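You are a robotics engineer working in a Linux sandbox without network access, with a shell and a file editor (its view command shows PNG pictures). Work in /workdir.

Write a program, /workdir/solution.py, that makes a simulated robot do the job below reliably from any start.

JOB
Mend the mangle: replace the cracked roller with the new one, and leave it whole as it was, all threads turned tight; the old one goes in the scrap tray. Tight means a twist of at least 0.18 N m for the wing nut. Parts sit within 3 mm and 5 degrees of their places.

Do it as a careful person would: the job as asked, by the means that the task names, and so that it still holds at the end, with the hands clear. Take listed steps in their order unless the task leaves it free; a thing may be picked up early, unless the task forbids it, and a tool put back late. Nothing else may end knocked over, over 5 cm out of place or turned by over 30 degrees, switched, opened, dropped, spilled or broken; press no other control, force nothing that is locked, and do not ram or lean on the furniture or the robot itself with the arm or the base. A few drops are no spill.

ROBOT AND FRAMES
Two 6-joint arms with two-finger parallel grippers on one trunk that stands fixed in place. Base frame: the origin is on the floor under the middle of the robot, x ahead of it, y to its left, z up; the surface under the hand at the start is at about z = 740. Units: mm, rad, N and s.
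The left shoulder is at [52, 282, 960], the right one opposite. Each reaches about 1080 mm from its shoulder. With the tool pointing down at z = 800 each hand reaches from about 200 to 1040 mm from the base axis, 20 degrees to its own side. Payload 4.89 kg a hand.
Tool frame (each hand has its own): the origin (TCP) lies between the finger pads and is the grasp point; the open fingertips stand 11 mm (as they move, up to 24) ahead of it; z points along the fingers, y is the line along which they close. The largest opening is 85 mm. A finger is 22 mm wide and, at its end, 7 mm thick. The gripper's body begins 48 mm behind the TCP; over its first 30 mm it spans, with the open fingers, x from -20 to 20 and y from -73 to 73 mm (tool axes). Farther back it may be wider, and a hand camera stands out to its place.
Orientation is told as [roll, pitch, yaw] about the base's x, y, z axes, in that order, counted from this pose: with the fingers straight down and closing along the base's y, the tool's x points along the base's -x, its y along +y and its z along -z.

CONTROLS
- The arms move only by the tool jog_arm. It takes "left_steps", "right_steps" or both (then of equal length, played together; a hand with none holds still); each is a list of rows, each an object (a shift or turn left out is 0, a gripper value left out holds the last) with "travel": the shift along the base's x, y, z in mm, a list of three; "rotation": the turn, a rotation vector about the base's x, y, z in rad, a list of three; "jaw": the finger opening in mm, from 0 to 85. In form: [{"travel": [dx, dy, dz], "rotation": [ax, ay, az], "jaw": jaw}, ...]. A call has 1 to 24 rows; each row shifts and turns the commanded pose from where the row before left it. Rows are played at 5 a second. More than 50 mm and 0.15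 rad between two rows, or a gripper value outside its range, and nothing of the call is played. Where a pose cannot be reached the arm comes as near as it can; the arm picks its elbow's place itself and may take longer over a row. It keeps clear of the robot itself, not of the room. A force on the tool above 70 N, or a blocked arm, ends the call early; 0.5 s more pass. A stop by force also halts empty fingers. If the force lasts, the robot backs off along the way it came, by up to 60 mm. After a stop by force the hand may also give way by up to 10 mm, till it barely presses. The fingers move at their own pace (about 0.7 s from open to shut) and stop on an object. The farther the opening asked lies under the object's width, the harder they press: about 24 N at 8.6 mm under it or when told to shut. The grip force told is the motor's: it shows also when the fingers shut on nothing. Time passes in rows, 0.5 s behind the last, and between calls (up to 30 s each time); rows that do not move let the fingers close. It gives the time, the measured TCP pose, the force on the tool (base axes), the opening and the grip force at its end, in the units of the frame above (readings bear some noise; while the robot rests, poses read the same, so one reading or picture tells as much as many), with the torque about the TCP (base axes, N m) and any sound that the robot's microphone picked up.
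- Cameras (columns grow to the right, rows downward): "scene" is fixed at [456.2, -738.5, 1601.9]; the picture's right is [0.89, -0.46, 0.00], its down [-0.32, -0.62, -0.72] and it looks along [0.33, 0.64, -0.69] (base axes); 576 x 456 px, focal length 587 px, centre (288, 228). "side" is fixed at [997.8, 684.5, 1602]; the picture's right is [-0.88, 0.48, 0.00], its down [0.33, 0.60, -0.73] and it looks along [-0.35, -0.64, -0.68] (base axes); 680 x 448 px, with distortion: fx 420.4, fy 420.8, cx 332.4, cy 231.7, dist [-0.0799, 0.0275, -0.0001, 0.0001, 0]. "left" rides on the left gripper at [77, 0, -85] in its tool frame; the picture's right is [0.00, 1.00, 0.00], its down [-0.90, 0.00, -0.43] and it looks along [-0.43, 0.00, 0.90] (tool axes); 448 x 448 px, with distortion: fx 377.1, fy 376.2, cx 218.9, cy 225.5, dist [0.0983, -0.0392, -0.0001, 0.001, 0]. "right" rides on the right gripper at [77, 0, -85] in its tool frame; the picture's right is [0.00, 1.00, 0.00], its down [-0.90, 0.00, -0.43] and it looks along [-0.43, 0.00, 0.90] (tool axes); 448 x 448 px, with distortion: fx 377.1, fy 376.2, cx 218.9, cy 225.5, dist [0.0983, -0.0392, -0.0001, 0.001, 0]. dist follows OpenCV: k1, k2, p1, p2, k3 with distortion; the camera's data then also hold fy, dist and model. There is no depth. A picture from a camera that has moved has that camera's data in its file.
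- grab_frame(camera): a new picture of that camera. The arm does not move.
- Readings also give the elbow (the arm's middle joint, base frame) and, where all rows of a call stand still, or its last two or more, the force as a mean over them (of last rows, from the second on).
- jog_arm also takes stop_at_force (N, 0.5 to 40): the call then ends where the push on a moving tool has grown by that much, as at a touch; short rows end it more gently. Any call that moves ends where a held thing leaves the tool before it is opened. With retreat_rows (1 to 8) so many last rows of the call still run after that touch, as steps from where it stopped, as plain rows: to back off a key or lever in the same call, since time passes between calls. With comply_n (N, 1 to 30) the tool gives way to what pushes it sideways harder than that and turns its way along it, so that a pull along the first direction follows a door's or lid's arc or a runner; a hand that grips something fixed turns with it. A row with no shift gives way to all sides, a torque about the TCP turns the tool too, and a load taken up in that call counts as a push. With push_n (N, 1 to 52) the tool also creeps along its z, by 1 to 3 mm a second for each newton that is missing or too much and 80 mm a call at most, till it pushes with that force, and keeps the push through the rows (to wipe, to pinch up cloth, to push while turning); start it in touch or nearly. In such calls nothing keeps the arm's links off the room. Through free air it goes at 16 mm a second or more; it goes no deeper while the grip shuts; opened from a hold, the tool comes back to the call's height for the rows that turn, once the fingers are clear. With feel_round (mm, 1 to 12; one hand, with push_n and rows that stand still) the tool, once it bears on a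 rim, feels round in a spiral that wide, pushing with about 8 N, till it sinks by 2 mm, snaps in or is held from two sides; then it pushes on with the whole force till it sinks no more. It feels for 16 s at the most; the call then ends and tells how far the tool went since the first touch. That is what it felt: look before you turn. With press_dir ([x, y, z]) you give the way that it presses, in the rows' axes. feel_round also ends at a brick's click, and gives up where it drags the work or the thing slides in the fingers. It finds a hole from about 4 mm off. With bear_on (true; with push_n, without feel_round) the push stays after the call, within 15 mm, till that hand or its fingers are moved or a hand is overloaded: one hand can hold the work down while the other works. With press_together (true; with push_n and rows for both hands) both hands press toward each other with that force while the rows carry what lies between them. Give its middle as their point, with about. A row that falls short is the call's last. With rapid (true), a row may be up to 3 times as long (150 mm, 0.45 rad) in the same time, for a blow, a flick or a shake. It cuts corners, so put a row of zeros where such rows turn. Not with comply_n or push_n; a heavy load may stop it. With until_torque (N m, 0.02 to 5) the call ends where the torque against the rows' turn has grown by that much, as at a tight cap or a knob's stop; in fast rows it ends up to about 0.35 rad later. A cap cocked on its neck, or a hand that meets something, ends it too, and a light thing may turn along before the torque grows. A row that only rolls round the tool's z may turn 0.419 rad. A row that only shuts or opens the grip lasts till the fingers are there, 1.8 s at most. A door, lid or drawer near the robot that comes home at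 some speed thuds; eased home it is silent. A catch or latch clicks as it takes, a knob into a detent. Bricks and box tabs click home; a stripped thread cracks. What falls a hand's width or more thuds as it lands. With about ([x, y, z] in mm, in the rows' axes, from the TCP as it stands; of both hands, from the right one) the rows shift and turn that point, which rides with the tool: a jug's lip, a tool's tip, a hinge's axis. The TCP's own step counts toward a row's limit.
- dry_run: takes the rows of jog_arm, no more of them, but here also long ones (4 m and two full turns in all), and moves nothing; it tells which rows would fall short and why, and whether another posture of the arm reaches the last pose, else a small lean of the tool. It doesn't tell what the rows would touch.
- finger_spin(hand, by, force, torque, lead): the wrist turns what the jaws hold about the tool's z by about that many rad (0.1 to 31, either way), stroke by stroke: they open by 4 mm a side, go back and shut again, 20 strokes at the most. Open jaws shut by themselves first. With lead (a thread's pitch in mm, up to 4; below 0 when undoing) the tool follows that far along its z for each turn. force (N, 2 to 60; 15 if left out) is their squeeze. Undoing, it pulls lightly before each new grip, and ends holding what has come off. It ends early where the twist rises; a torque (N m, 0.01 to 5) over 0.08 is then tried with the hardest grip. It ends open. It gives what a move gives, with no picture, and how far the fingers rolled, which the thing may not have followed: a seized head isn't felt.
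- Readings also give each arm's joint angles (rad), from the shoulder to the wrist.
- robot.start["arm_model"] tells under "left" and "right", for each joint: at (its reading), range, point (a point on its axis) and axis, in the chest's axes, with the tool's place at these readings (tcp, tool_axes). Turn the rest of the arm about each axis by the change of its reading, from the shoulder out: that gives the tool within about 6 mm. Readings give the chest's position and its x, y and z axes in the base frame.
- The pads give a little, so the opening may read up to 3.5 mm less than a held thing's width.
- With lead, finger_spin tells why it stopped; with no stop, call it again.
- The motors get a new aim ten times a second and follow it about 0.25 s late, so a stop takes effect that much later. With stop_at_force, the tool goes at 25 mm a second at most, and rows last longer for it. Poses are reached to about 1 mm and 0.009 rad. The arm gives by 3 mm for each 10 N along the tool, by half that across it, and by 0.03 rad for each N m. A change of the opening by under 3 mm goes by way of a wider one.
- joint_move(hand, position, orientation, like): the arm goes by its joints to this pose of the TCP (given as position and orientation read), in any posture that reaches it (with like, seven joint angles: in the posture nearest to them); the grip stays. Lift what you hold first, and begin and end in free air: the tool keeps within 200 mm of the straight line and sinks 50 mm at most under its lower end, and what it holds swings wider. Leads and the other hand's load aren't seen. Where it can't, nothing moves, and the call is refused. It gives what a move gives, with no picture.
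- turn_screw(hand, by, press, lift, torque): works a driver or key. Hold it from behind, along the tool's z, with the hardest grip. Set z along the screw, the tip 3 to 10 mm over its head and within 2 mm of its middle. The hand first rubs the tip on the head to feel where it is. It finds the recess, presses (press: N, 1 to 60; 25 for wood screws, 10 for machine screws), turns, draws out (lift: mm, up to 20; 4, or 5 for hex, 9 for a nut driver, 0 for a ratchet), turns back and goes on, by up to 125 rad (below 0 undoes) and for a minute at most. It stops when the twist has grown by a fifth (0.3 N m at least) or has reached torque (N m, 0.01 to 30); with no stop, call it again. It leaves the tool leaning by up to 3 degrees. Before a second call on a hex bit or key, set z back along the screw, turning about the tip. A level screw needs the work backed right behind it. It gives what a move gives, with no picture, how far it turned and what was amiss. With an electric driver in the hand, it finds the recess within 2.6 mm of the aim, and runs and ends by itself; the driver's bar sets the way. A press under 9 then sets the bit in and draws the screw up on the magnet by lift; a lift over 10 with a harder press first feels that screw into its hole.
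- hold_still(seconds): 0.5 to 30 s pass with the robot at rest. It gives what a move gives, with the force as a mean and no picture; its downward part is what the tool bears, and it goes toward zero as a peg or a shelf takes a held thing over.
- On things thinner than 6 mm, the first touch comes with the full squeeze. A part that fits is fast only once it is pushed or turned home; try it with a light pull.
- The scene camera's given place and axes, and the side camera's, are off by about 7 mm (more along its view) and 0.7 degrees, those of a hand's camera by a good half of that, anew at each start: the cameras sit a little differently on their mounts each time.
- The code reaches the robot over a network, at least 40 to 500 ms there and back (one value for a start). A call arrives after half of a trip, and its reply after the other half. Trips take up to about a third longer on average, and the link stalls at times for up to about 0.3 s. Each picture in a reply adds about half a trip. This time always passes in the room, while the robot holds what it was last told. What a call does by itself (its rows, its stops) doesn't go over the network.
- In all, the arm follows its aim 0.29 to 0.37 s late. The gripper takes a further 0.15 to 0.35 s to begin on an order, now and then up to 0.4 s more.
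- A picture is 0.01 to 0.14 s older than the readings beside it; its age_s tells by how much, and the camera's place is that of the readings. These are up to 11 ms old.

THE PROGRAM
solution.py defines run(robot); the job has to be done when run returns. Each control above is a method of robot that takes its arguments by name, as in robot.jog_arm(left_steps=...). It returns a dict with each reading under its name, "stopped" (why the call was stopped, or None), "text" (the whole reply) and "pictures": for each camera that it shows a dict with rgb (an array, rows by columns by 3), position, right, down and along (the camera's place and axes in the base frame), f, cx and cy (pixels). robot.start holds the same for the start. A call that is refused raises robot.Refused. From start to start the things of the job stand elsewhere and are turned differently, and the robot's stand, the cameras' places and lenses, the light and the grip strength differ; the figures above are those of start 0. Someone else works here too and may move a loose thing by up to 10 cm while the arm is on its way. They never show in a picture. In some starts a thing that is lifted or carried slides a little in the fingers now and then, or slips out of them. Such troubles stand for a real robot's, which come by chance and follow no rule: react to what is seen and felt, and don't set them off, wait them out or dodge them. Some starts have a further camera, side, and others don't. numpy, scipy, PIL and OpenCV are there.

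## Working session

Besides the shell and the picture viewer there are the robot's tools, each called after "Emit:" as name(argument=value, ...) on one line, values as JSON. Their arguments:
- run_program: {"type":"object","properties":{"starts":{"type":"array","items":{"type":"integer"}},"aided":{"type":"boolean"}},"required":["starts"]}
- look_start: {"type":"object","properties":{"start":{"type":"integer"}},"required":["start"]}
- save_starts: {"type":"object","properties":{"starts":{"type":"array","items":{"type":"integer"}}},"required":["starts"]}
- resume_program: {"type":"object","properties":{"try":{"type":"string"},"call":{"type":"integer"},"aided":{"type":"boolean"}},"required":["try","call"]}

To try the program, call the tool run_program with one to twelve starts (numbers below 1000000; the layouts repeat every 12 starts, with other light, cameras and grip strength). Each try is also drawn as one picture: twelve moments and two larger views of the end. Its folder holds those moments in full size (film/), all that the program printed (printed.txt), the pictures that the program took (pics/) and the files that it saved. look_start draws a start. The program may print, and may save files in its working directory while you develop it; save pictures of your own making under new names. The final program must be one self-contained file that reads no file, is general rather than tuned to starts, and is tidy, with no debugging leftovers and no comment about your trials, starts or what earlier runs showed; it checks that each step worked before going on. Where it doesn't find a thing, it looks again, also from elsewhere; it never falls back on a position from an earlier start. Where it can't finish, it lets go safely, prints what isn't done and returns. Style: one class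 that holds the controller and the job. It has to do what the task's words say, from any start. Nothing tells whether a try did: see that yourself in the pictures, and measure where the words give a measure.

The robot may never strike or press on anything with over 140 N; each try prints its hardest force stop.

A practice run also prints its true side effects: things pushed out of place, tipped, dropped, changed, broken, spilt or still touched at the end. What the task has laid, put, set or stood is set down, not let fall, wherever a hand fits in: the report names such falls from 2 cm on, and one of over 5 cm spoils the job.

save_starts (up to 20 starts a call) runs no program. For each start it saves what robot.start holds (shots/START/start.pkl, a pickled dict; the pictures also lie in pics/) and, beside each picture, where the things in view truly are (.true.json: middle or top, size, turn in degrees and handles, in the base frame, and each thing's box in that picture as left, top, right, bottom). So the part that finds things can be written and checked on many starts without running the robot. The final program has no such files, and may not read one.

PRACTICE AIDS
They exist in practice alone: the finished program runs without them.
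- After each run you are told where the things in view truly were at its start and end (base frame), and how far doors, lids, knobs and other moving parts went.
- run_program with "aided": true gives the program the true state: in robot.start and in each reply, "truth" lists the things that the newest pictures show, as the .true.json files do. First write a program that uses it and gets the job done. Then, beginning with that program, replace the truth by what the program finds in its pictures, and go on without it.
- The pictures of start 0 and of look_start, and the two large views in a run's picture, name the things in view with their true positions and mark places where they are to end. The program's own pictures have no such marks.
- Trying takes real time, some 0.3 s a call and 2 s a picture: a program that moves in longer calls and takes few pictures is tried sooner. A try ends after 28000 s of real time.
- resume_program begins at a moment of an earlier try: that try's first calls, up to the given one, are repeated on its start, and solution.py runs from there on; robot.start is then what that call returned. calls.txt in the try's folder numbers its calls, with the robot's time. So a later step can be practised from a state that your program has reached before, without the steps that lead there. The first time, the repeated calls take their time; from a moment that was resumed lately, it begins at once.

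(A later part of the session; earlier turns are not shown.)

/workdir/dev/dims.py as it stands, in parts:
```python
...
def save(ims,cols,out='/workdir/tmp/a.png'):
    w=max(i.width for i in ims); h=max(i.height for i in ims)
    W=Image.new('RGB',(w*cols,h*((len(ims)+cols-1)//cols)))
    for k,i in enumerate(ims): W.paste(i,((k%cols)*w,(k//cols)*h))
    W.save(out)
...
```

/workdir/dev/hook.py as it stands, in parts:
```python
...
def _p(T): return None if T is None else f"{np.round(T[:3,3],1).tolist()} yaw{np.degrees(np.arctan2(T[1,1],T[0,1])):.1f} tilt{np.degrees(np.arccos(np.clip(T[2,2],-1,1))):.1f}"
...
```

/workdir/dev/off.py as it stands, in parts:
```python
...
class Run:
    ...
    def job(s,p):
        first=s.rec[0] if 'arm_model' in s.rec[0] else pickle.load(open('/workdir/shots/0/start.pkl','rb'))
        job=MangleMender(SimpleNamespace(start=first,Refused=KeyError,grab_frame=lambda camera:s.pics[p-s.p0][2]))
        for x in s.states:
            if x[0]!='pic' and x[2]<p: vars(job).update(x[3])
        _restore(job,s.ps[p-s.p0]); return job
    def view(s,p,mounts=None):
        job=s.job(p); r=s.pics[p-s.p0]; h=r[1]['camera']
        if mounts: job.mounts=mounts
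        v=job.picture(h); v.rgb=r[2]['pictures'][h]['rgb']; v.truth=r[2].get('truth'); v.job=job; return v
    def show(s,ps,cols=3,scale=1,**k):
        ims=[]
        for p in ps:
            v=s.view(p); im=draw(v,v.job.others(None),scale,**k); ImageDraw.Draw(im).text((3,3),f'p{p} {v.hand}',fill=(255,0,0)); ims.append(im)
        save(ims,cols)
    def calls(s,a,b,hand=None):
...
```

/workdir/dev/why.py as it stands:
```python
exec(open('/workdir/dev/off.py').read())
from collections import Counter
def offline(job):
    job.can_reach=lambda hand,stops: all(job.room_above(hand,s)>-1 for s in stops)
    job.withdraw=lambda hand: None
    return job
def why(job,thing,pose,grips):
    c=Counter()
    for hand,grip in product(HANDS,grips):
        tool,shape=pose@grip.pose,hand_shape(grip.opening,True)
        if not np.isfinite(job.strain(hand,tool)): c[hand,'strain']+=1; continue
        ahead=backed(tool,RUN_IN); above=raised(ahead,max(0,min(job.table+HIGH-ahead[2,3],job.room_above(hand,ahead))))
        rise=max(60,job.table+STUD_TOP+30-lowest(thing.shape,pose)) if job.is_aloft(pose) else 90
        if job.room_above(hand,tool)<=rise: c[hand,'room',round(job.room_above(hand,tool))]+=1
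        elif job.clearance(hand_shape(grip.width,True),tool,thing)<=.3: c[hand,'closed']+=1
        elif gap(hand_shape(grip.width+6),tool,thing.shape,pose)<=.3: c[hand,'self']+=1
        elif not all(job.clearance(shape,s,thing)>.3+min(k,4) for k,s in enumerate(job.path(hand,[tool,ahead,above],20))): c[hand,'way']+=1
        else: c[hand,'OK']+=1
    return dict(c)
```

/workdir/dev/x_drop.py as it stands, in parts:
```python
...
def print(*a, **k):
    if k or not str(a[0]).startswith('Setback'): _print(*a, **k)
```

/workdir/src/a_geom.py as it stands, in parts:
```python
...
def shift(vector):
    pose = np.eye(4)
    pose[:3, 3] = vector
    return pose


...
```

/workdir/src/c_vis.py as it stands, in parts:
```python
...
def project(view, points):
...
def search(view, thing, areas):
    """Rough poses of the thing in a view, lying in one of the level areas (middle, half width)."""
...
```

View /workdir/tmp/a.png

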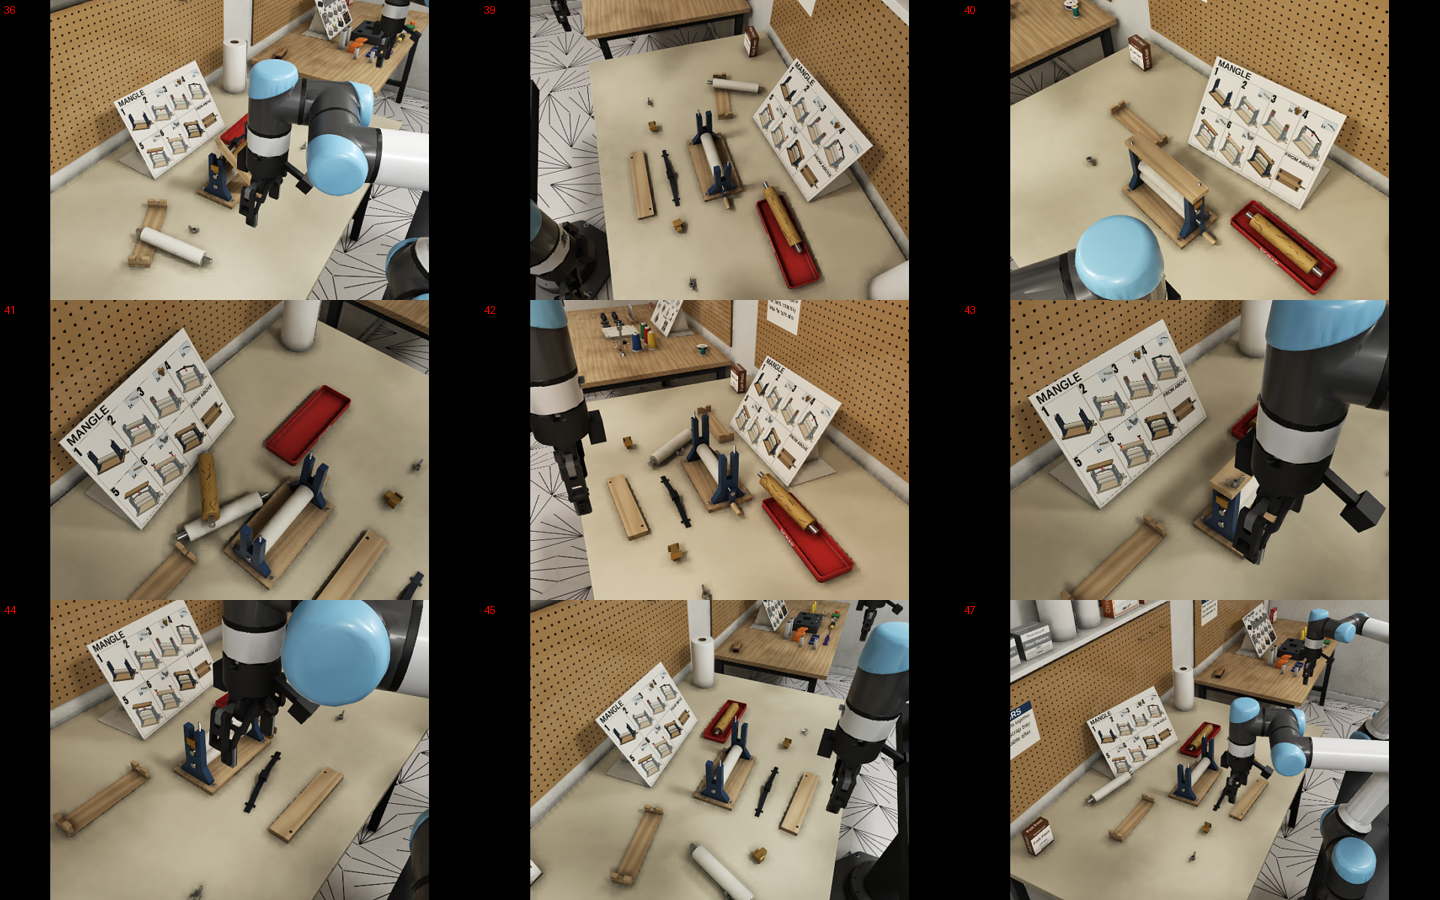

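```bash
cd /workdir && t(){ n=$(grep -n DROP runs/022_start$1/log.txt | tail -1 | cut -d: -f1); echo "--- $1"; tail -n +$n runs/022_start$1/log.txt | grep -v "force on the tool changed" | sed 's/cpu[0-9]* //; s/; the commanded pose[^[]*/ /; s/^ *//' | head -$2 | cut -c1-150; }; t 45 12; t 39 8; t 42 8; t 41 8; t 36 8; dev/lg 022_start40 "no way" 12 0;  dev/lg 022_start43 "no way" 8 0
```

```text
--- 45
DROP new roller 425 [757.8, 288.1, 1040.5] 0.0
SETBACK 934s c426 p66 lower_into_seat new roller the new roller slipped
rank p67 1 []
rank p68 1 [(0.61, [743, 150, 869], 3), (0.61, [743, 151, 857], 3), (0.6, [743, 150, 859], 6)]
rank p69 2 [(0.31, [743, 155, 885], 18)]
rank p70 2 [(0.35, [743, 150, 909], 3)]
rank p71 1 [(0.54, [740, 154, 879], 20), (0.38, [743, 155, 898], 1), (0.37, [743, 152, 910], 7)]
rank p72 2 []
rank p73 1 [(0.5, [663, 158, 886], 1)]
rank p74 2 []
rank p75 1 [(0.42, [711, 178, 931], 2)]
rank p76 2 []
--- 39
DROP cracked roller 385 [908.7, -329.1, 997.0] 0.1
SETBACK 869s c386 p56 set_down cracked roller the cracked roller slipped
rank p57 1 [(0.84, [942, -320, 775], 5), (0.46, [947, -319, 774], 2)]
rank p58 2 [(0.82, [940, -321, 778], 7), (0.82, [940, -321, 778], 7), (0.67, [939, -319, 779], 6)]
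886s c395 p58 locate cracked roller [939.9, -321.0, 777.7] yaw96.6 tilt7.0 err [-0.1, 0.0, 1.7] true yaw-83.0 tilt164 sup 0.28
rank p59 1 []
rank p59 1 [(0.47, [928, -389, 741], 2), (0.36, [925, -392, 739], 2), (0.35, [929, -343, 739], 3)]
rank p60 2 [(0.66, [925, -392, 743], 2), (0.64, [925, -388, 745], 3), (0.62, [924, -388, 746], 3)]
--- 42
DROP cracked roller 380 [904.3, -312.2, 1008.6] 0.0
SETBACK 788s c381 p58 set_down cracked roller the cracked roller slipped
rank p59 1 []
rank p60 1 []
rank p61 1 []
rank p62 1 []
rank p63 1 []
rank p64 1 []
--- 41
DROP cracked roller 395 [751.9, 12.6, 1040.2] 0.0
SETBACK 765s c396 p59 set_down cracked roller the cracked roller slipped
rank p60 1 []
rank p61 1 []
rank p62 1 []
rank p63 1 []
rank p64 1 []
rank p65 1 []
--- 36
DROP top bar 247 [635.0, 0.4, 980.8] 0.0
SETBACK 507s c248 p31 set_down top bar the top bar slipped
rank p32 1 [(0.34, [637, -25, 895], 93)]
rank p33 1 [(0.32, [747, 0, 931], 9)]
rank p34 1 [(0.32, [708, -2, 748], 2)]
rank p35 1 []
rank p36 1 []
rank p37 1 []
rank p152 2 [(0.4, [1054, -83, 752], 128), (0.35, [1025, -87, 769], 95), (0.32, [1030, -92, 770], 7)]
rank p153 1 [(0.59, [278, 89, 747], 111), (0.56, [279, 96, 751], 6), (0.55, [274, 103, 751], 4)]
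rank p154 2 []
rank p155 2 [(0.39, [320, 238, 747], 100), (0.37, [307, 244, 745], 98)]
rank p156 1 [(0.71, [570, -431, 750], 3), (0.46, [753, -194, 747], 98), (0.36, [570, -431, 751], 10)]
rank p157 2 [(0.66, [570, -431, 751], 1), (0.64, [570, -430, 751], 1), (0.36, [571, -427, 759], 2)]
1832s c861 p157 locate wing nut [570.2, -430.7, 751.2] yaw89.5 tilt0.0 err [0.2, 0.3, 0.2] true yaw90.0 tilt0 sup 0.20
1832s c861 p157 plan wing nut None
1837s c862 p157 plan wing nut None
rank p158 1 [(0.69, [570, -431, 751], 1)]
1840s c865 p158 locate wing nut [570.0, -430.5, 751.2] yaw90.1 tilt0.0 err [-0.0, 0.5, 0.2] true yaw90.0 tilt0 sup 0.69
1845s c866 p158 plan wing nut None
SETBACK 1845s c866 p158 make_room wing nut there is no way to take hold of the wing nut
1587s c914 p136 plan wing nut ('left', 37, '[411.8, -244.2, 764.0] yaw-30.0 tilt128.0', '->', '[410.4, -213.5, 765.0] yaw30.0 tilt135.0')
dry right hand would fall short: row 2, 3 (row 2: the arm would meet the robot's body; short by 153.0 mm and 0.0 rad; no clear posture reaches the last po
1587s c917 p136 plan wing nut ('right', 37, '[420.0, -246.4, 764.0] yaw0.0 tilt128.0', '->', '[403.5, -220.5, 765.0] yaw60.0 tilt135.0')
dry right hand would fall short: row 2, 3 (row 2: the arm would meet the robot's body; short by 153.0 mm and 0.0 rad; no clear posture reaches the last po
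1587s c920 p136 plan wing nut ('right', 37, '[428.2, -244.2, 764.0] yaw30.0 tilt128.0', '->', '[403.5, -220.5, 765.0] yaw60.0 tilt135.0')
dry right hand would fall short: row 2, 3 (row 2: the arm would meet the robot's body; short by 153.0 mm and 0.0 rad; no clear posture reaches the last po
1587s c924 p136 plan wing nut ('right', 37, '[434.2, -238.2, 764.0] yaw60.0 tilt128.0', '->', '[403.5, -220.5, 765.0] yaw60.0 tilt135.0')
1587s c924 p136 plan wing nut None
SETBACK 1587s c924 p136 make_room wing nut there is no way to take hold of the wing nut
```

```bash
cd /workdir && cat >> dev/why.py <<'E'
def where(r,name,a,b):
    out=[]
    for p in range(a,min(b,len(r.pics)+r.p0)):
        c=[x for x in r.pics[p-r.p0][2].get('truth') or [] if x['name']==name]
        if c: out.append(p); x=c[-1]
    return out,(x if out else None)
E
python - <<'E' 2>&1 | cut -c1-400
exec(open('dev/why.py').read())
ims=[]
for s,name,a in ((45,'new roller',67),(42,'cracked roller',59),(41,'cracked roller',60),(36,'top bar',32),(39,'cracked roller',61)):
    r=Run(f'022_start{s}'); ps,x=where(r,name,a,a+80); print(s,ps,{k:x[k] for k in ('centre','yaw','tilt')},x.keys())
    j=r.job(a); good=[p for p in ps if (abs(project(r.view(p),np.array([x['centre']],float))[0]-224)<170).all()]; print('  central',good)
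    for p in good[:3]:
        v=r.view(p); im=Image.fromarray(v.rgb).resize((300,300)); ImageDraw.Draw(im).text((3,3),f'{s} p{p}',fill=(255,0,0)); ims.append(im)
save(ims,5)
E
n=$(grep -n DROP runs/022_start39/log.txt | tail -1 | cut -d: -f1); tail -n +$n runs/022_start39/log.txt | sed 's/cpu[0-9]* //; s/; the commanded pose[^[]*/ /; s/^ *//' | sed -n 9,26p | cut -c1-160
```

```text
45 [67, 68, 69, 70, 71, 72, 73, 74, 75, 76, 77, 78, 79, 80, 81, 82, 83, 84, 85, 86, 87, 88, 89, 90, 91, 92, 93, 94, 95, 96, 97, 98, 99, 100, 101, 102, 103, 104, 105, 106, 107, 108, 109, 110, 111, 112, 113, 114, 115, 116] {'centre': [618.0, 503.0, 761.0], 'yaw': 158.0, 'tilt': 112} dict_keys(['name', 'centre', 'size', 'yaw', 'tilt', 'foot_top_z'])
  central [77, 81, 88, 98]
42 [59, 60, 61, 62, 63, 64, 65, 66, 67, 68, 69, 70, 71, 72, 73, 74, 75, 76, 77, 78, 79, 80, 81, 82, 83, 84, 85, 86, 87, 88, 89, 90, 91, 92, 93, 94, 95, 96] {'centre': [932.0, -260.0, 779.0], 'yaw': -80.0, 'tilt': 161} dict_keys(['name', 'centre', 'size', 'yaw', 'tilt', 'foot_top_z'])
  central [59, 60, 61, 64, 65, 67, 70, 73, 74]
41 [60, 61, 62, 63, 64, 65, 66, 67, 68, 69, 70, 71, 72, 73, 74, 75, 76, 77, 78, 79, 80, 81, 82, 83, 84, 85, 86, 87, 88, 89, 90, 91, 92, 93, 94] {'centre': [896.0, 189.0, 783.0], 'yaw': -42.0, 'tilt': 80} dict_keys(['name', 'centre', 'size', 'yaw', 'tilt', 'foot_top_z'])
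  central [60, 65, 66, 70, 74, 75]
36 [32, 33, 34, 35, 36, 37, 38, 39, 40, 41, 42, 43, 44, 45, 46, 47, 48, 49, 50, 51, 52, 53, 54, 55, 56, 57, 58, 59, 60, 61, 62, 63, 64, 65, 66, 67, 68, 69, 70, 71, 72, 73, 74, 75, 76, 77, 78, 79, 80, 81, 82, 83, 84, 85, 86, 87, 88] {'centre': [686.0, 66.0, 860.0], 'yaw': -132.0, 'tilt': 59} dict_keys(['name', 'centre', 'size', 'yaw', 'tilt', 'foot_top_z'])
  central [32, 33, 34, 37, 38, 39, 40, 41, 42, 43, 44, 46, 49, 50, 56, 57, 58, 60]
39 [61, 62, 63, 64, 65, 66, 67, 68, 69, 70, 71, 72, 73, 74, 75, 76, 77, 78, 79, 80, 81, 82, 83, 84, 85, 86, 87, 88, 89, 90, 91, 92, 93, 94, 95, 96, 97] {'centre': [951.0, -318.0, 776.0], 'yaw': -84.0, 'tilt': 135} dict_keys(['name', 'centre', 'size', 'yaw', 'tilt', 'foot_top_z'])
  central [61, 62, 63, 64, 65, 66, 74, 75, 76, 77]
896s c401 p60 locate scrap tray [925.2, -392.1, 739.8] yaw88.3 tilt0.0 err [-2.8, -2.1, -12.2] true yaw-92.0 tilt0 sup 0.20
896s c403 p60 plan cracked roller ('right', 42, '[937.4, -322.4, 787.3] yaw4.7 tilt163.5', '->', '[922.6, -392.0, 774.5] yaw-1.7 tilt165.0')
915s c407 p61 confirm cracked roller [940.0, -320.9, 777.5] yaw96.6 tilt7.0 err [0.0, 0.1, 1.5] true yaw-83.0 tilt164 sup 0.96
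924s c412 p62 confirm cracked roller [939.9, -320.9, 777.5] yaw96.6 tilt7.0 err [-0.1, 0.1, 1.5] true yaw-83.0 tilt164 sup 0.98
929s c414 p62 close_in cracked roller [939.9, -320.9, 777.5] yaw96.6 tilt7.0 
stop 415 right stopped in row 5 (right hand): the force on the tool changed by as much as was asked; the  [] [939.3, -323.1, 819.3] op 0.0 F [0.5, 0.1, 2.7]
SETBACK 934s c416 p62 lift cracked roller the cracked roller slipped
rank p63 1 []
rank p64 1 []
rank p65 1 []
rank p66 1 []
rank p67 1 []
rank p68 1 []
rank p69 1 []
rank p70 1 []
rank p71 1 []
rank p72 1 []
rank p73 1 [(0.34, [777, -35, 962], 5)]
```

View /workdir/tmp/a.png

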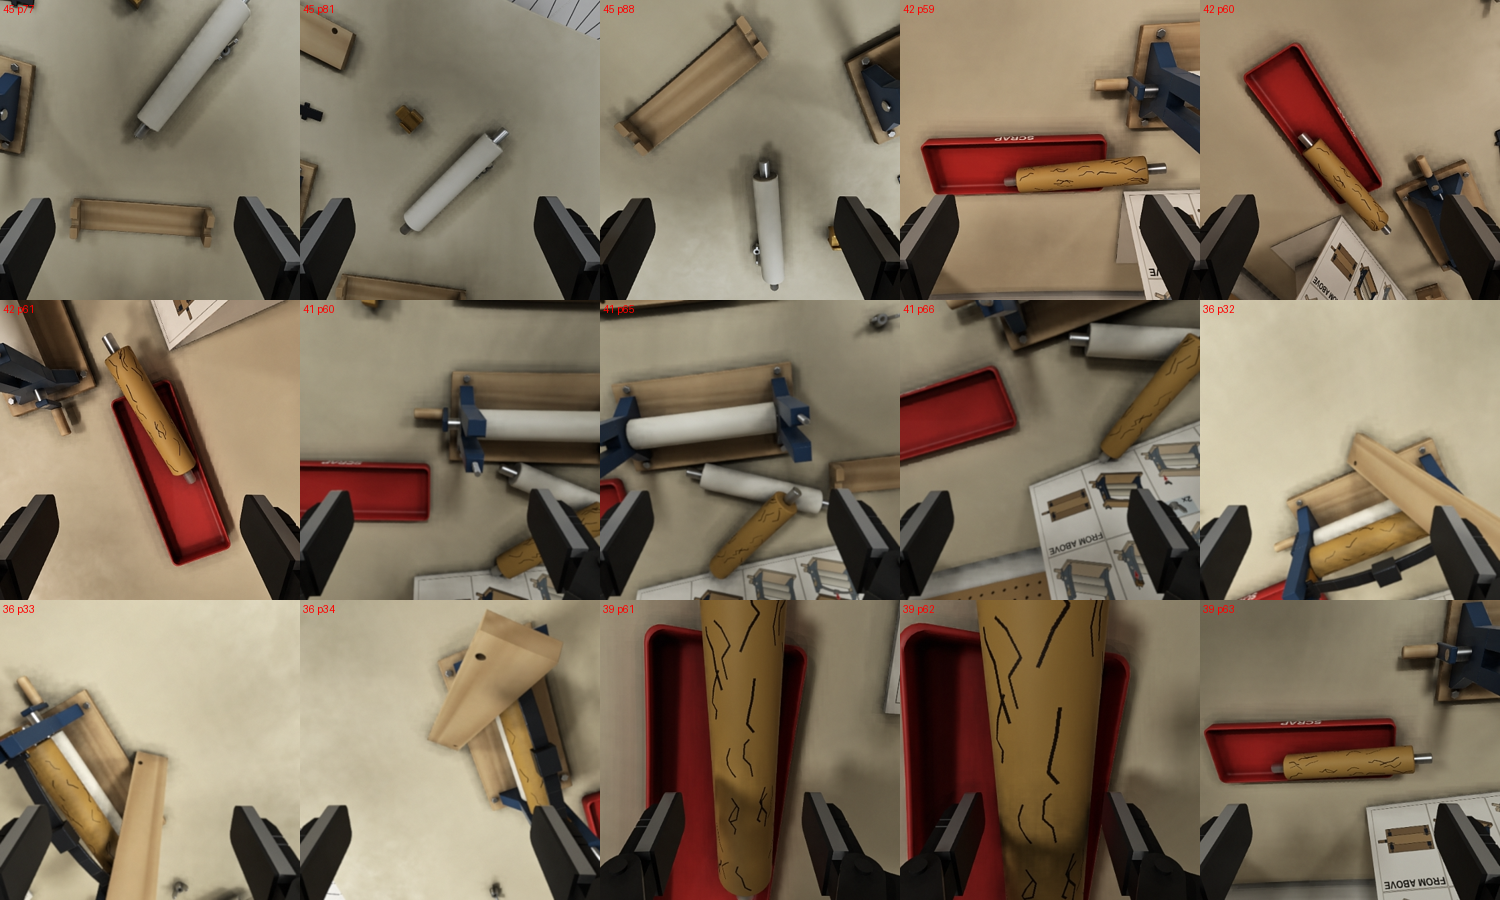

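```bash
cd /workdir && for d in runs/01[0-9]_* runs/021_* runs/022_*; do [ -f $d/log.txt ] && grep -B1 "SETBACK.*slipped" $d/log.txt | sed 's/cpu[0-9]* //; s/; the commanded pose[^[]*/ /; s/^ *//; s/stopped in row//; s/the held thing left the tool/LEFT/; s/the force on the tool changed[^[]*/FORCE /' | tr '\n' ' ' | sed 's/ -- /\n/g' | grep -v "^DROP" | sed "s|^|${d:5} |" | sed 's/ F \[[^]]*\]//; s/the [a-z]* [a-z]* slipped//' | cut -c1-170; done | grep -v "screw_down" | head -50
```

```text
015_start0 stop 151 right  16 (right hand): LEFT ['heard: thud'] [570.8, -379.2, 955.3] op 0.2 SETBACK 306s c152 p19 set_down wing nut  
016_start0 241s c123 p15 lift wing nut [761.1, -111.8, 963.4] yaw113.6 tilt0.3  SETBACK 249s c125 p15 set_down wing nut 
016_start0 stop 299 left  10 (left hand): LEFT ['heard: thud'] [626.9, 189.9, 1000.5] op 0.1 SETBACK 579s c300 p37 set_down bearing block  
016_start1 stop 223 left  2 (left hand): FORCE [] [776.0, 62.2, 974.9] op 3.8 SETBACK 501s c224 p22 lift wing nut 
016_start1 stop 226 left  5 (left hand): LEFT [] [727.8, 62.3, 984.2] op 0.0 SETBACK 506s c227 p22 put_aside wing nut  
016_start7 stop 465 left  9 (left hand): LEFT [] [440.9, 151.4, 946.1] op 0.0 SETBACK 931s c466 p72 lower_into_seat leaf spring  
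018_start26 stop 83 right  5 (right hand): LEFT [] [779.5, -105.3, 983.8] op 0.0 SETBACK 207s c84 p18 set_down wing nut 
018_start26 stop 479 left  9 (left hand): LEFT [] [519.9, 49.1, 938.8] op 0.2 SETBACK 956s c480 p88 lower_into_seat top bar  
018_start28 stop 90 right  4 (right hand): FORCE [] [761.7, -162.0, 971.0] op 4.2 SETBACK 224s c91 p21 lift wing nut 
018_start28 stop 96 right  4 (right hand): LEFT [] [743.1, -179.1, 988.3] op 0.0 SETBACK 232s c97 p21 put_aside wing nut 
018_start28 stop 266 right  19 (right hand): LEFT ['heard: thud'] [562.0, -291.9, 806.8] op 0.0 SETBACK 600s c267 p42 set_down bearing block 
018_start28 stop 398 left  9 (left hand): LEFT [] [556.9, 185.6, 979.7] op 0.2 SETBACK 816s c399 p67 lower_into_seat bearing block  
018_start32 stop 140 left  7 (left hand): the force on the tool passed its limit at 74 N (the readings [] [694.1, 262.8, 966.9] op 0.3 SETBACK 356s c142 p19 unscrew wing 
018_start34 stop 72 left  3 (left hand): FORCE [] [812.0, 37.9, 971.8] op 4.0 SETBACK 157s c73 p15 lift wing nut 
018_start34 stop 76 left  5 (left hand): LEFT [] [775.5, -0.1, 985.2] op 0.0 SETBACK 162s c77 p15 put_aside wing nut 
018_start34 stop 121 left  7 (left hand): LEFT ['heard: thud'] [618.9, -230.2, 852.2] op 0.0 SETBACK 273s c122 p19 set_down wing nut  
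018_start7 stop 247 left  11 (left hand): LEFT ['heard: thud'] [539.8, 420.2, 978.8] op 0.1 SETBACK 602s c248 p40 set_down bearing block  
019_start24 stop 567 right  2 (right hand): FORCE [] [701.0, -401.0, 805.3] op 0.2 SETBACK 1138s c568 p100 lift cracked roller  
021_start24 stop 302 left  8 (left hand): FORCE [] [744.8, 111.9, 916.1] op 19.9 SETBACK 599s c303 p41 lift bearing block 
021_start24 stop 574 right  16 (right hand): LEFT ['heard: thud'] [742.0, -0.6, 990.4] op 0.3 SETBACK 1107s c575 p96 lower_into_seat leaf spring  
021_start39 stop 257 right  16 (right hand): LEFT ['heard: thud'] [631.0, -49.1, 795.3] op 0.0 SETBACK 591s c258 p34 set_down leaf spring 
021_start39 stop 442 right  7 (right hand): LEFT [] [650.3, -289.5, 932.7] op 0.0 SETBACK 967s c443 p68 lower_into_seat bearing block  
021_start41 stop 482 left  24 (left hand): LEFT ['heard: thud'] [677.1, 135.6, 994.9] op 0.0 SETBACK 893s c483 p75 lower_into_seat leaf spring  
022_start37 723s c310 p43 lift bearing block [794.4, -162.4, 940.7] yaw89.9 tilt1.0  SETBACK 730s c312 p43 set_down bearing block 
022_start39 stop 350 left  5 (left hand): FORCE [] [610.9, 189.9, 801.8] op 0.1 SETBACK 790s c351 p49 set_down bearing block 
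022_start39 stop 415 right  5 (right hand): FORCE [] [939.3, -323.1, 819.3] op 0.0 SETBACK 934s c416 p62 lift cracked roller  
022_start41 stop 305 right  10 (right hand): FORCE [] [695.6, 37.8, 928.5] op 19.8 SETBACK 601s c306 p43 lift bearing block 
022_start43 stop 629 left  15 (left hand): LEFT ['heard: thud'] [578.1, 26.8, 981.4] op 0.0 SETBACK 1138s c630 p98 lower_into_seat bearing block 
022_start46 stop 531 left  8 (left hand): LEFT [] [862.0, 435.1, 934.2] op 0.0 SETBACK 1018s c532 p92 lower_into_seat new roller 
```

```bash
cd /workdir && dev/lg 022_start40 "grip on the wing nut missed" 9 6; dev/lg 022_start44 "in the way at the bearing" 5 0; dev/lg 022_start46 "no way" 5 0; python - <<'E' 2>&1 | cut -c1-300
exec(open('dev/why.py').read())
r=Run('022_start40'); j=offline(r.job(158)); t=j.nuts[0]; t.pose=shift((570,-431,751)); print([(x.name,_p(x.pose)) for x in j.nuts])
r=Run('022_start43'); j=offline(r.job(137)); t=j.nuts[1]; print(where(r,'wing nut',136,137), _p(t.pose))
r=Run('022_start44'); print(len(r.pics)); r.show([len(r.pics)-2,len(r.pics)-1,len(r.pics)])
E
dev/lg 022_start43 "no way" 40 0 | grep -v "^dry\|plan wing nut (" | tail -12
```

```text
1510s c708 p117 locate wing nut [569.7, 332.8, 751.2] yaw90.1 tilt0.0 err [-0.3, -0.2, 0.2] true yaw-90.0 tilt0 sup 0.83
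1510s c710 p117 plan wing nut ('left', 4, '[569.7, 332.8, 778.5] yaw0.1 tilt180.0', '->', '[726.0, 61.8, 975.6] yaw-0.0 tilt180.0')
1516s c712 p118 confirm wing nut [570.2, 332.7, 751.2] yaw90.3 tilt0.0 err [0.2, -0.3, 0.2] true yaw-90.0 tilt0 sup 0.74
1524s c717 p119 confirm wing nut [570.3, 332.7, 751.2] yaw90.0 tilt0.0 err [0.3, -0.3, 0.2] true yaw-90.0 tilt0 sup 0.85
1528s c719 p119 close_in wing nut [570.3, 332.7, 751.2] yaw90.0 tilt0.0 
1530s c720 p119 lift wing nut [571.4, 332.4, 758.6] yaw89.8 tilt0.5 
1540s c725 p121 measure_load wing nut [724.9, 61.2, 966.7] yaw90.2 tilt0.4 err [-0.1, 0.2, -0.3] true yaw-90.0 tilt1 sup 0.81
1544s c727 p121 lower_into_seat wing nut [726.1, 62.2, 949.4] yaw90.1 tilt0.2 
stop 732 left  ['heard: thud'] [725.1, 60.6, 976.5] op 48.1 F [-1.1, 0.0, 0.0]
SETBACK 1558s c733 p121 screw_down wing nut the grip on the wing nut missed
rank p122 1 []
rank p122 1 [(0.47, [703, 99, 941], 2), (0.43, [702, 102, 944], 3), (0.32, [703, 94, 936], 100)]
rank p123 2 []
rank p124 1 []
rank p125 1 [(0.57, [736, 115, 751], 4), (0.55, [734, 107, 751], 6), (0.5, [733, 109, 751], 16)]
rank p126 2 []
rank p109 2 [(0.72, [645, -3, 758], 1), (0.72, [645, -3, 758], 1), (0.71, [645, -3, 758], 1)]
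1300s c631 p109 locate bearing block [644.7, -3.3, 758.0] yaw81.6 tilt0.0 err [-0.3, -0.3, -1.0] true yaw-98.0 tilt0 sup 0.72
1304s c634 p109 plan bearing block ('left', 29, '[639.8, -2.6, 784.4] yaw81.6 tilt165.0', '->', '[689.1, 38.0, 895.4] yaw90.1 tilt165.0')
1309s c636 p110 confirm bearing block [644.5, -2.9, 758.0] yaw81.8 tilt0.0 err [-0.5, 0.1, -1.0] true yaw-98.0 tilt0 sup 0.92
1317s c641 p111 confirm bearing block [644.5, -2.7, 758.0] yaw81.8 tilt0.0 err [-0.5, 0.3, -1.0] true yaw-98.0 tilt0 sup 0.90
SETBACK 1322s c644 p111 close_in bearing block something is in the way at the bearing block
rank p153 1 [(0.61, [1132, 223, 750], 7), (0.58, [953, 311, 746], 94), (0.56, [1119, 337, 748], 5)]
rank p154 2 [(0.52, [1130, 223, 753], 7), (0.5, [1102, 231, 772], 9), (0.47, [1129, 223, 758], 13)]
1599s c867 p154 locate wing nut [1130.3, 222.9, 751.0] yaw163.5 tilt0.0 err [177.3, -87.1, 4.0] true yaw80.0 tilt97 sup 0.38
1599s c867 p154 plan wing nut None
1599s c867 p154 plan wing nut None
SETBACK 1599s c867 p154 make_room wing nut there is no way to take hold of the wing nut
[('wing nut', '[570.0, -431.0, 751.0] yaw90.0 tilt0.0'), ('wing nut', None)]
([136], {'name': 'wing nut', 'centre': [356.0, -159.0, 747.0], 'size': [38.0, 17.0, 22.0], 'yaw': -175.0, 'tilt': 97, 'foot_top_z': [733.0, 760.0]}) None
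147
1562s c879 p134 lift wing nut [419.8, -230.2, 759.1] yaw89.5 tilt0.3 
DROP wing nut 881 [419.9, -231.6, 914.0] 0.0
SETBACK 1568s c882 p134 lower_into_seat wing nut the wing nut slipped
rank p135 1 [(0.71, [357, -157, 742], 99), (0.7, [357, -157, 742], 99), (0.68, [548, -379, 747], 84)]
rank p136 2 [(0.71, [357, -158, 745], 99), (0.71, [357, -158, 745], 98), (0.7, [357, -158, 745], 99)]
1583s c891 p136 locate wing nut [356.6, -158.1, 745.2] yaw6.1 tilt98.7 err [0.6, 0.9, -1.8] true yaw-175.0 tilt97 sup 0.30
1583s c891 p136 plan wing nut None
1587s c892 p136 plan wing nut None
1587s c899 p136 plan wing nut None
1587s c906 p136 plan wing nut None
1587s c924 p136 plan wing nut None
SETBACK 1587s c924 p136 make_room wing nut there is no way to take hold of the wing nut
```

View /workdir/tmp/a.png

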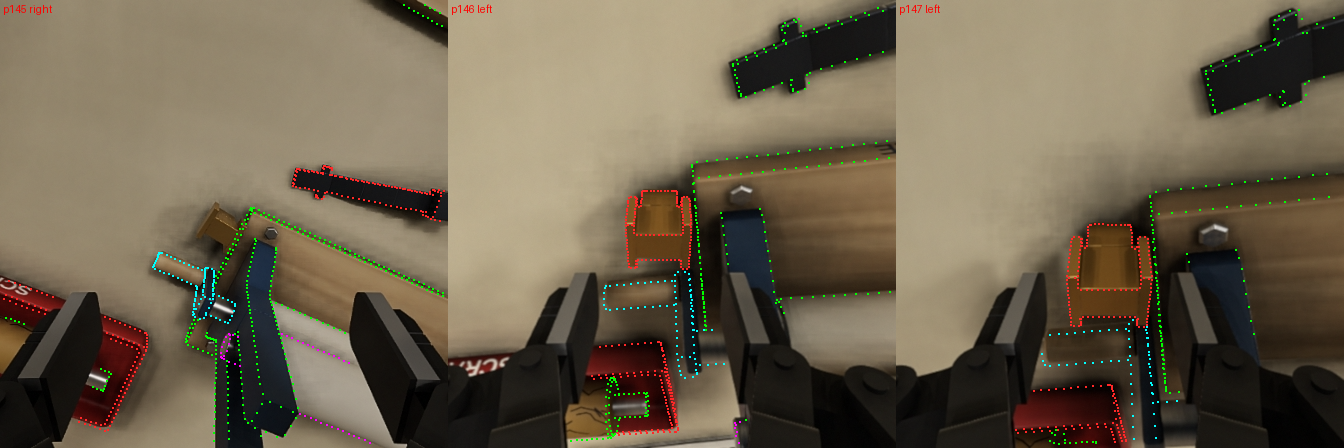

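```bash
cd /workdir && python - <<'E' 2>&1 | cut -c1-200
exec(open('dev/why.py').read())
r=Run('022_start40'); r.calls(725,735,'left')
off=r.ps[0][1]-[i for i,x in enumerate(r.rec) if i and x[0]=='grab_frame'][0]
for p in (122,123,124): print(p,[(x['centre'],x['tilt']) for x in r.pics[p-1][2]['truth'] if x['name']=='wing nut'])
import glob,re
zs=[]
for d in sorted(glob.glob('runs/02[12]*')):
    for l in open(d+'/log.txt'):
        m=re.search(r'c(\d+) p\d+ cpu\d+ lower_into_seat wing nut \[.*, (.*)\] yaw.* tilt(.*) ',l)
        if m: zs.append(float(m.group(2)))
print(sorted(zs))
E
dev/lg 022_start40 "grip on the wing nut missed" 0 70 | grep -v "rank p[0-9]* . \[\]" | grep "locate\|plan\|rank p[0-9]* 2" | head -20
```

```text
726 l 2 [1.2, 0.4, -8.9] {}  [725.7, 61.6, 985.5] [-0.007, 0.005, -1.573] 4.3 [0.0, 1.2, -0.3] 0.02 
727 l 5 [0.3, -0.2, -13.3] {'stop_': 5} row 5  [726.2, 61.8, 977.3] [-0.007, 0.002, -1.574] 4.3 [-1.1, -3.4, -1.3] -0.03 
728 l 2 [0, 0, 0] {}  [726.5, 63.4, 979.6] [-0.005, 0.005, -1.581] 48.1 [-0.2, -1.1, -0.5] 0.04 
729 l 0 0.0 {}  [726.5, 63.3, 979.6] [-0.005, 0.005, -1.581] 48.1 [-0.5, 0.4, -0.2] -0.03 
730 l 2 [-0.5, -1.5, -4.0] {}  [726.4, 62.1, 975.6] [0.001, -0.002, -1.582] 48.1 [0.2, -0.5, -0.2] 0.0 
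731 l 2 [0, 0, 0] {}  [726.4, 62.1, 975.5] [0.001, -0.002, -1.582] 48.1 [0.7, -0.4, -0.2] 0.0 
732 l 10 [0.1, 0.0, 0.0] {}  [725.1, 60.6, 976.5] [-0.002, 0.0, 1.566] 48.1 [-1.1, 0.0, 0.0] 0.02 
733 l 2 [0.7, 0.9, -0.7] {}  [726.2, 61.9, 975.0] [-0.002, 0.0, 1.562] 0.2 [-0.6, -0.1, -0.7] -0.05 
734 l 2 [0, 0, 0] {}  [726.2, 61.8, 975.0] [-0.002, 0.0, 1.562] 30.0 [0.4, -0.2, 0.6] 0.01 
735 l 5 [-0.1, 0.0, 55.0] {}  [727.2, 61.6, 1029.3] [-0.002, 0.0, 1.562] 30.0 [0.6, 0.3, -0.3] 0.02 
122 [([669.0, 243.0, 751.0], 180), ([570.0, -431.0, 751.0], 0)]
123 [([669.0, 243.0, 751.0], 180), ([570.0, -431.0, 751.0], 0)]
124 [([669.0, 243.0, 751.0], 180), ([570.0, -431.0, 751.0], 0)]
[947.0, 947.1, 947.8, 947.9, 948.1, 948.2, 948.2, 948.2, 948.2, 948.4, 948.4, 948.4, 948.5, 948.6, 948.6, 948.6, 948.7, 948.8, 948.8, 948.8, 949.0, 949.1, 949.2, 949.4]
rank p131 2 [(0.38, [672, 244, 748], 11), (0.36, [680, 245, 743], 95), (0.34, [680, 242, 743], 98)]
rank p134 2 [(0.37, [1032, 1, 745], 110), (0.35, [1013, -3, 765], 7), (0.35, [1031, 0, 748], 130)]
rank p137 2 [(0.38, [670, 244, 753], 125), (0.37, [675, 243, 745], 130), (0.35, [668, 243, 754], 110)]
rank p139 2 [(0.34, [1048, -23, 749], 101)]
rank p140 2 [(0.4, [1046, -206, 760], 4), (0.36, [1067, -196, 752], 6), (0.34, [1071, -198, 749], 10)]
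rank p142 2 [(0.35, [904, 354, 755], 13), (0.35, [903, 359, 757], 114), (0.31, [906, 351, 752], 10)]
rank p144 2 [(0.31, [670, 236, 746], 100), (0.31, [672, 239, 749], 96), (0.3, [677, 242, 745], 99)]
rank p149 2 [(0.39, [675, 245, 743], 104), (0.38, [678, 244, 744], 104), (0.33, [678, 245, 747], 110)]
rank p151 2 [(0.42, [1050, 87, 761], 130), (0.4, [1071, 96, 748], 135), (0.38, [1049, 86, 764], 126)]
rank p152 2 [(0.4, [1054, -83, 752], 128), (0.35, [1025, -87, 769], 95), (0.32, [1030, -92, 770], 7)]
rank p155 2 [(0.39, [320, 238, 747], 100), (0.37, [307, 244, 745], 98)]
rank p157 2 [(0.66, [570, -431, 751], 1), (0.64, [570, -430, 751], 1), (0.36, [571, -427, 759], 2)]
1832s c861 p157 locate wing nut [570.2, -430.7, 751.2] yaw89.5 tilt0.0 err [0.2, 0.3, 0.2] true yaw90.0 tilt0 sup 0.20
1832s c861 p157 plan wing nut None
1837s c862 p157 plan wing nut None
1840s c865 p158 locate wing nut [570.0, -430.5, 751.2] yaw90.1 tilt0.0 err [-0.0, 0.5, 0.2] true yaw90.0 tilt0 sup 0.69
1845s c866 p158 plan wing nut None
1848s c869 p159 locate wing nut [570.7, -430.3, 751.2] yaw90.0 tilt0.0 err [0.7, 0.7, 0.2] true yaw90.0 tilt0 sup 0.63
1848s c869 p159 plan wing nut None
1852s c870 p159 plan wing nut None
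```

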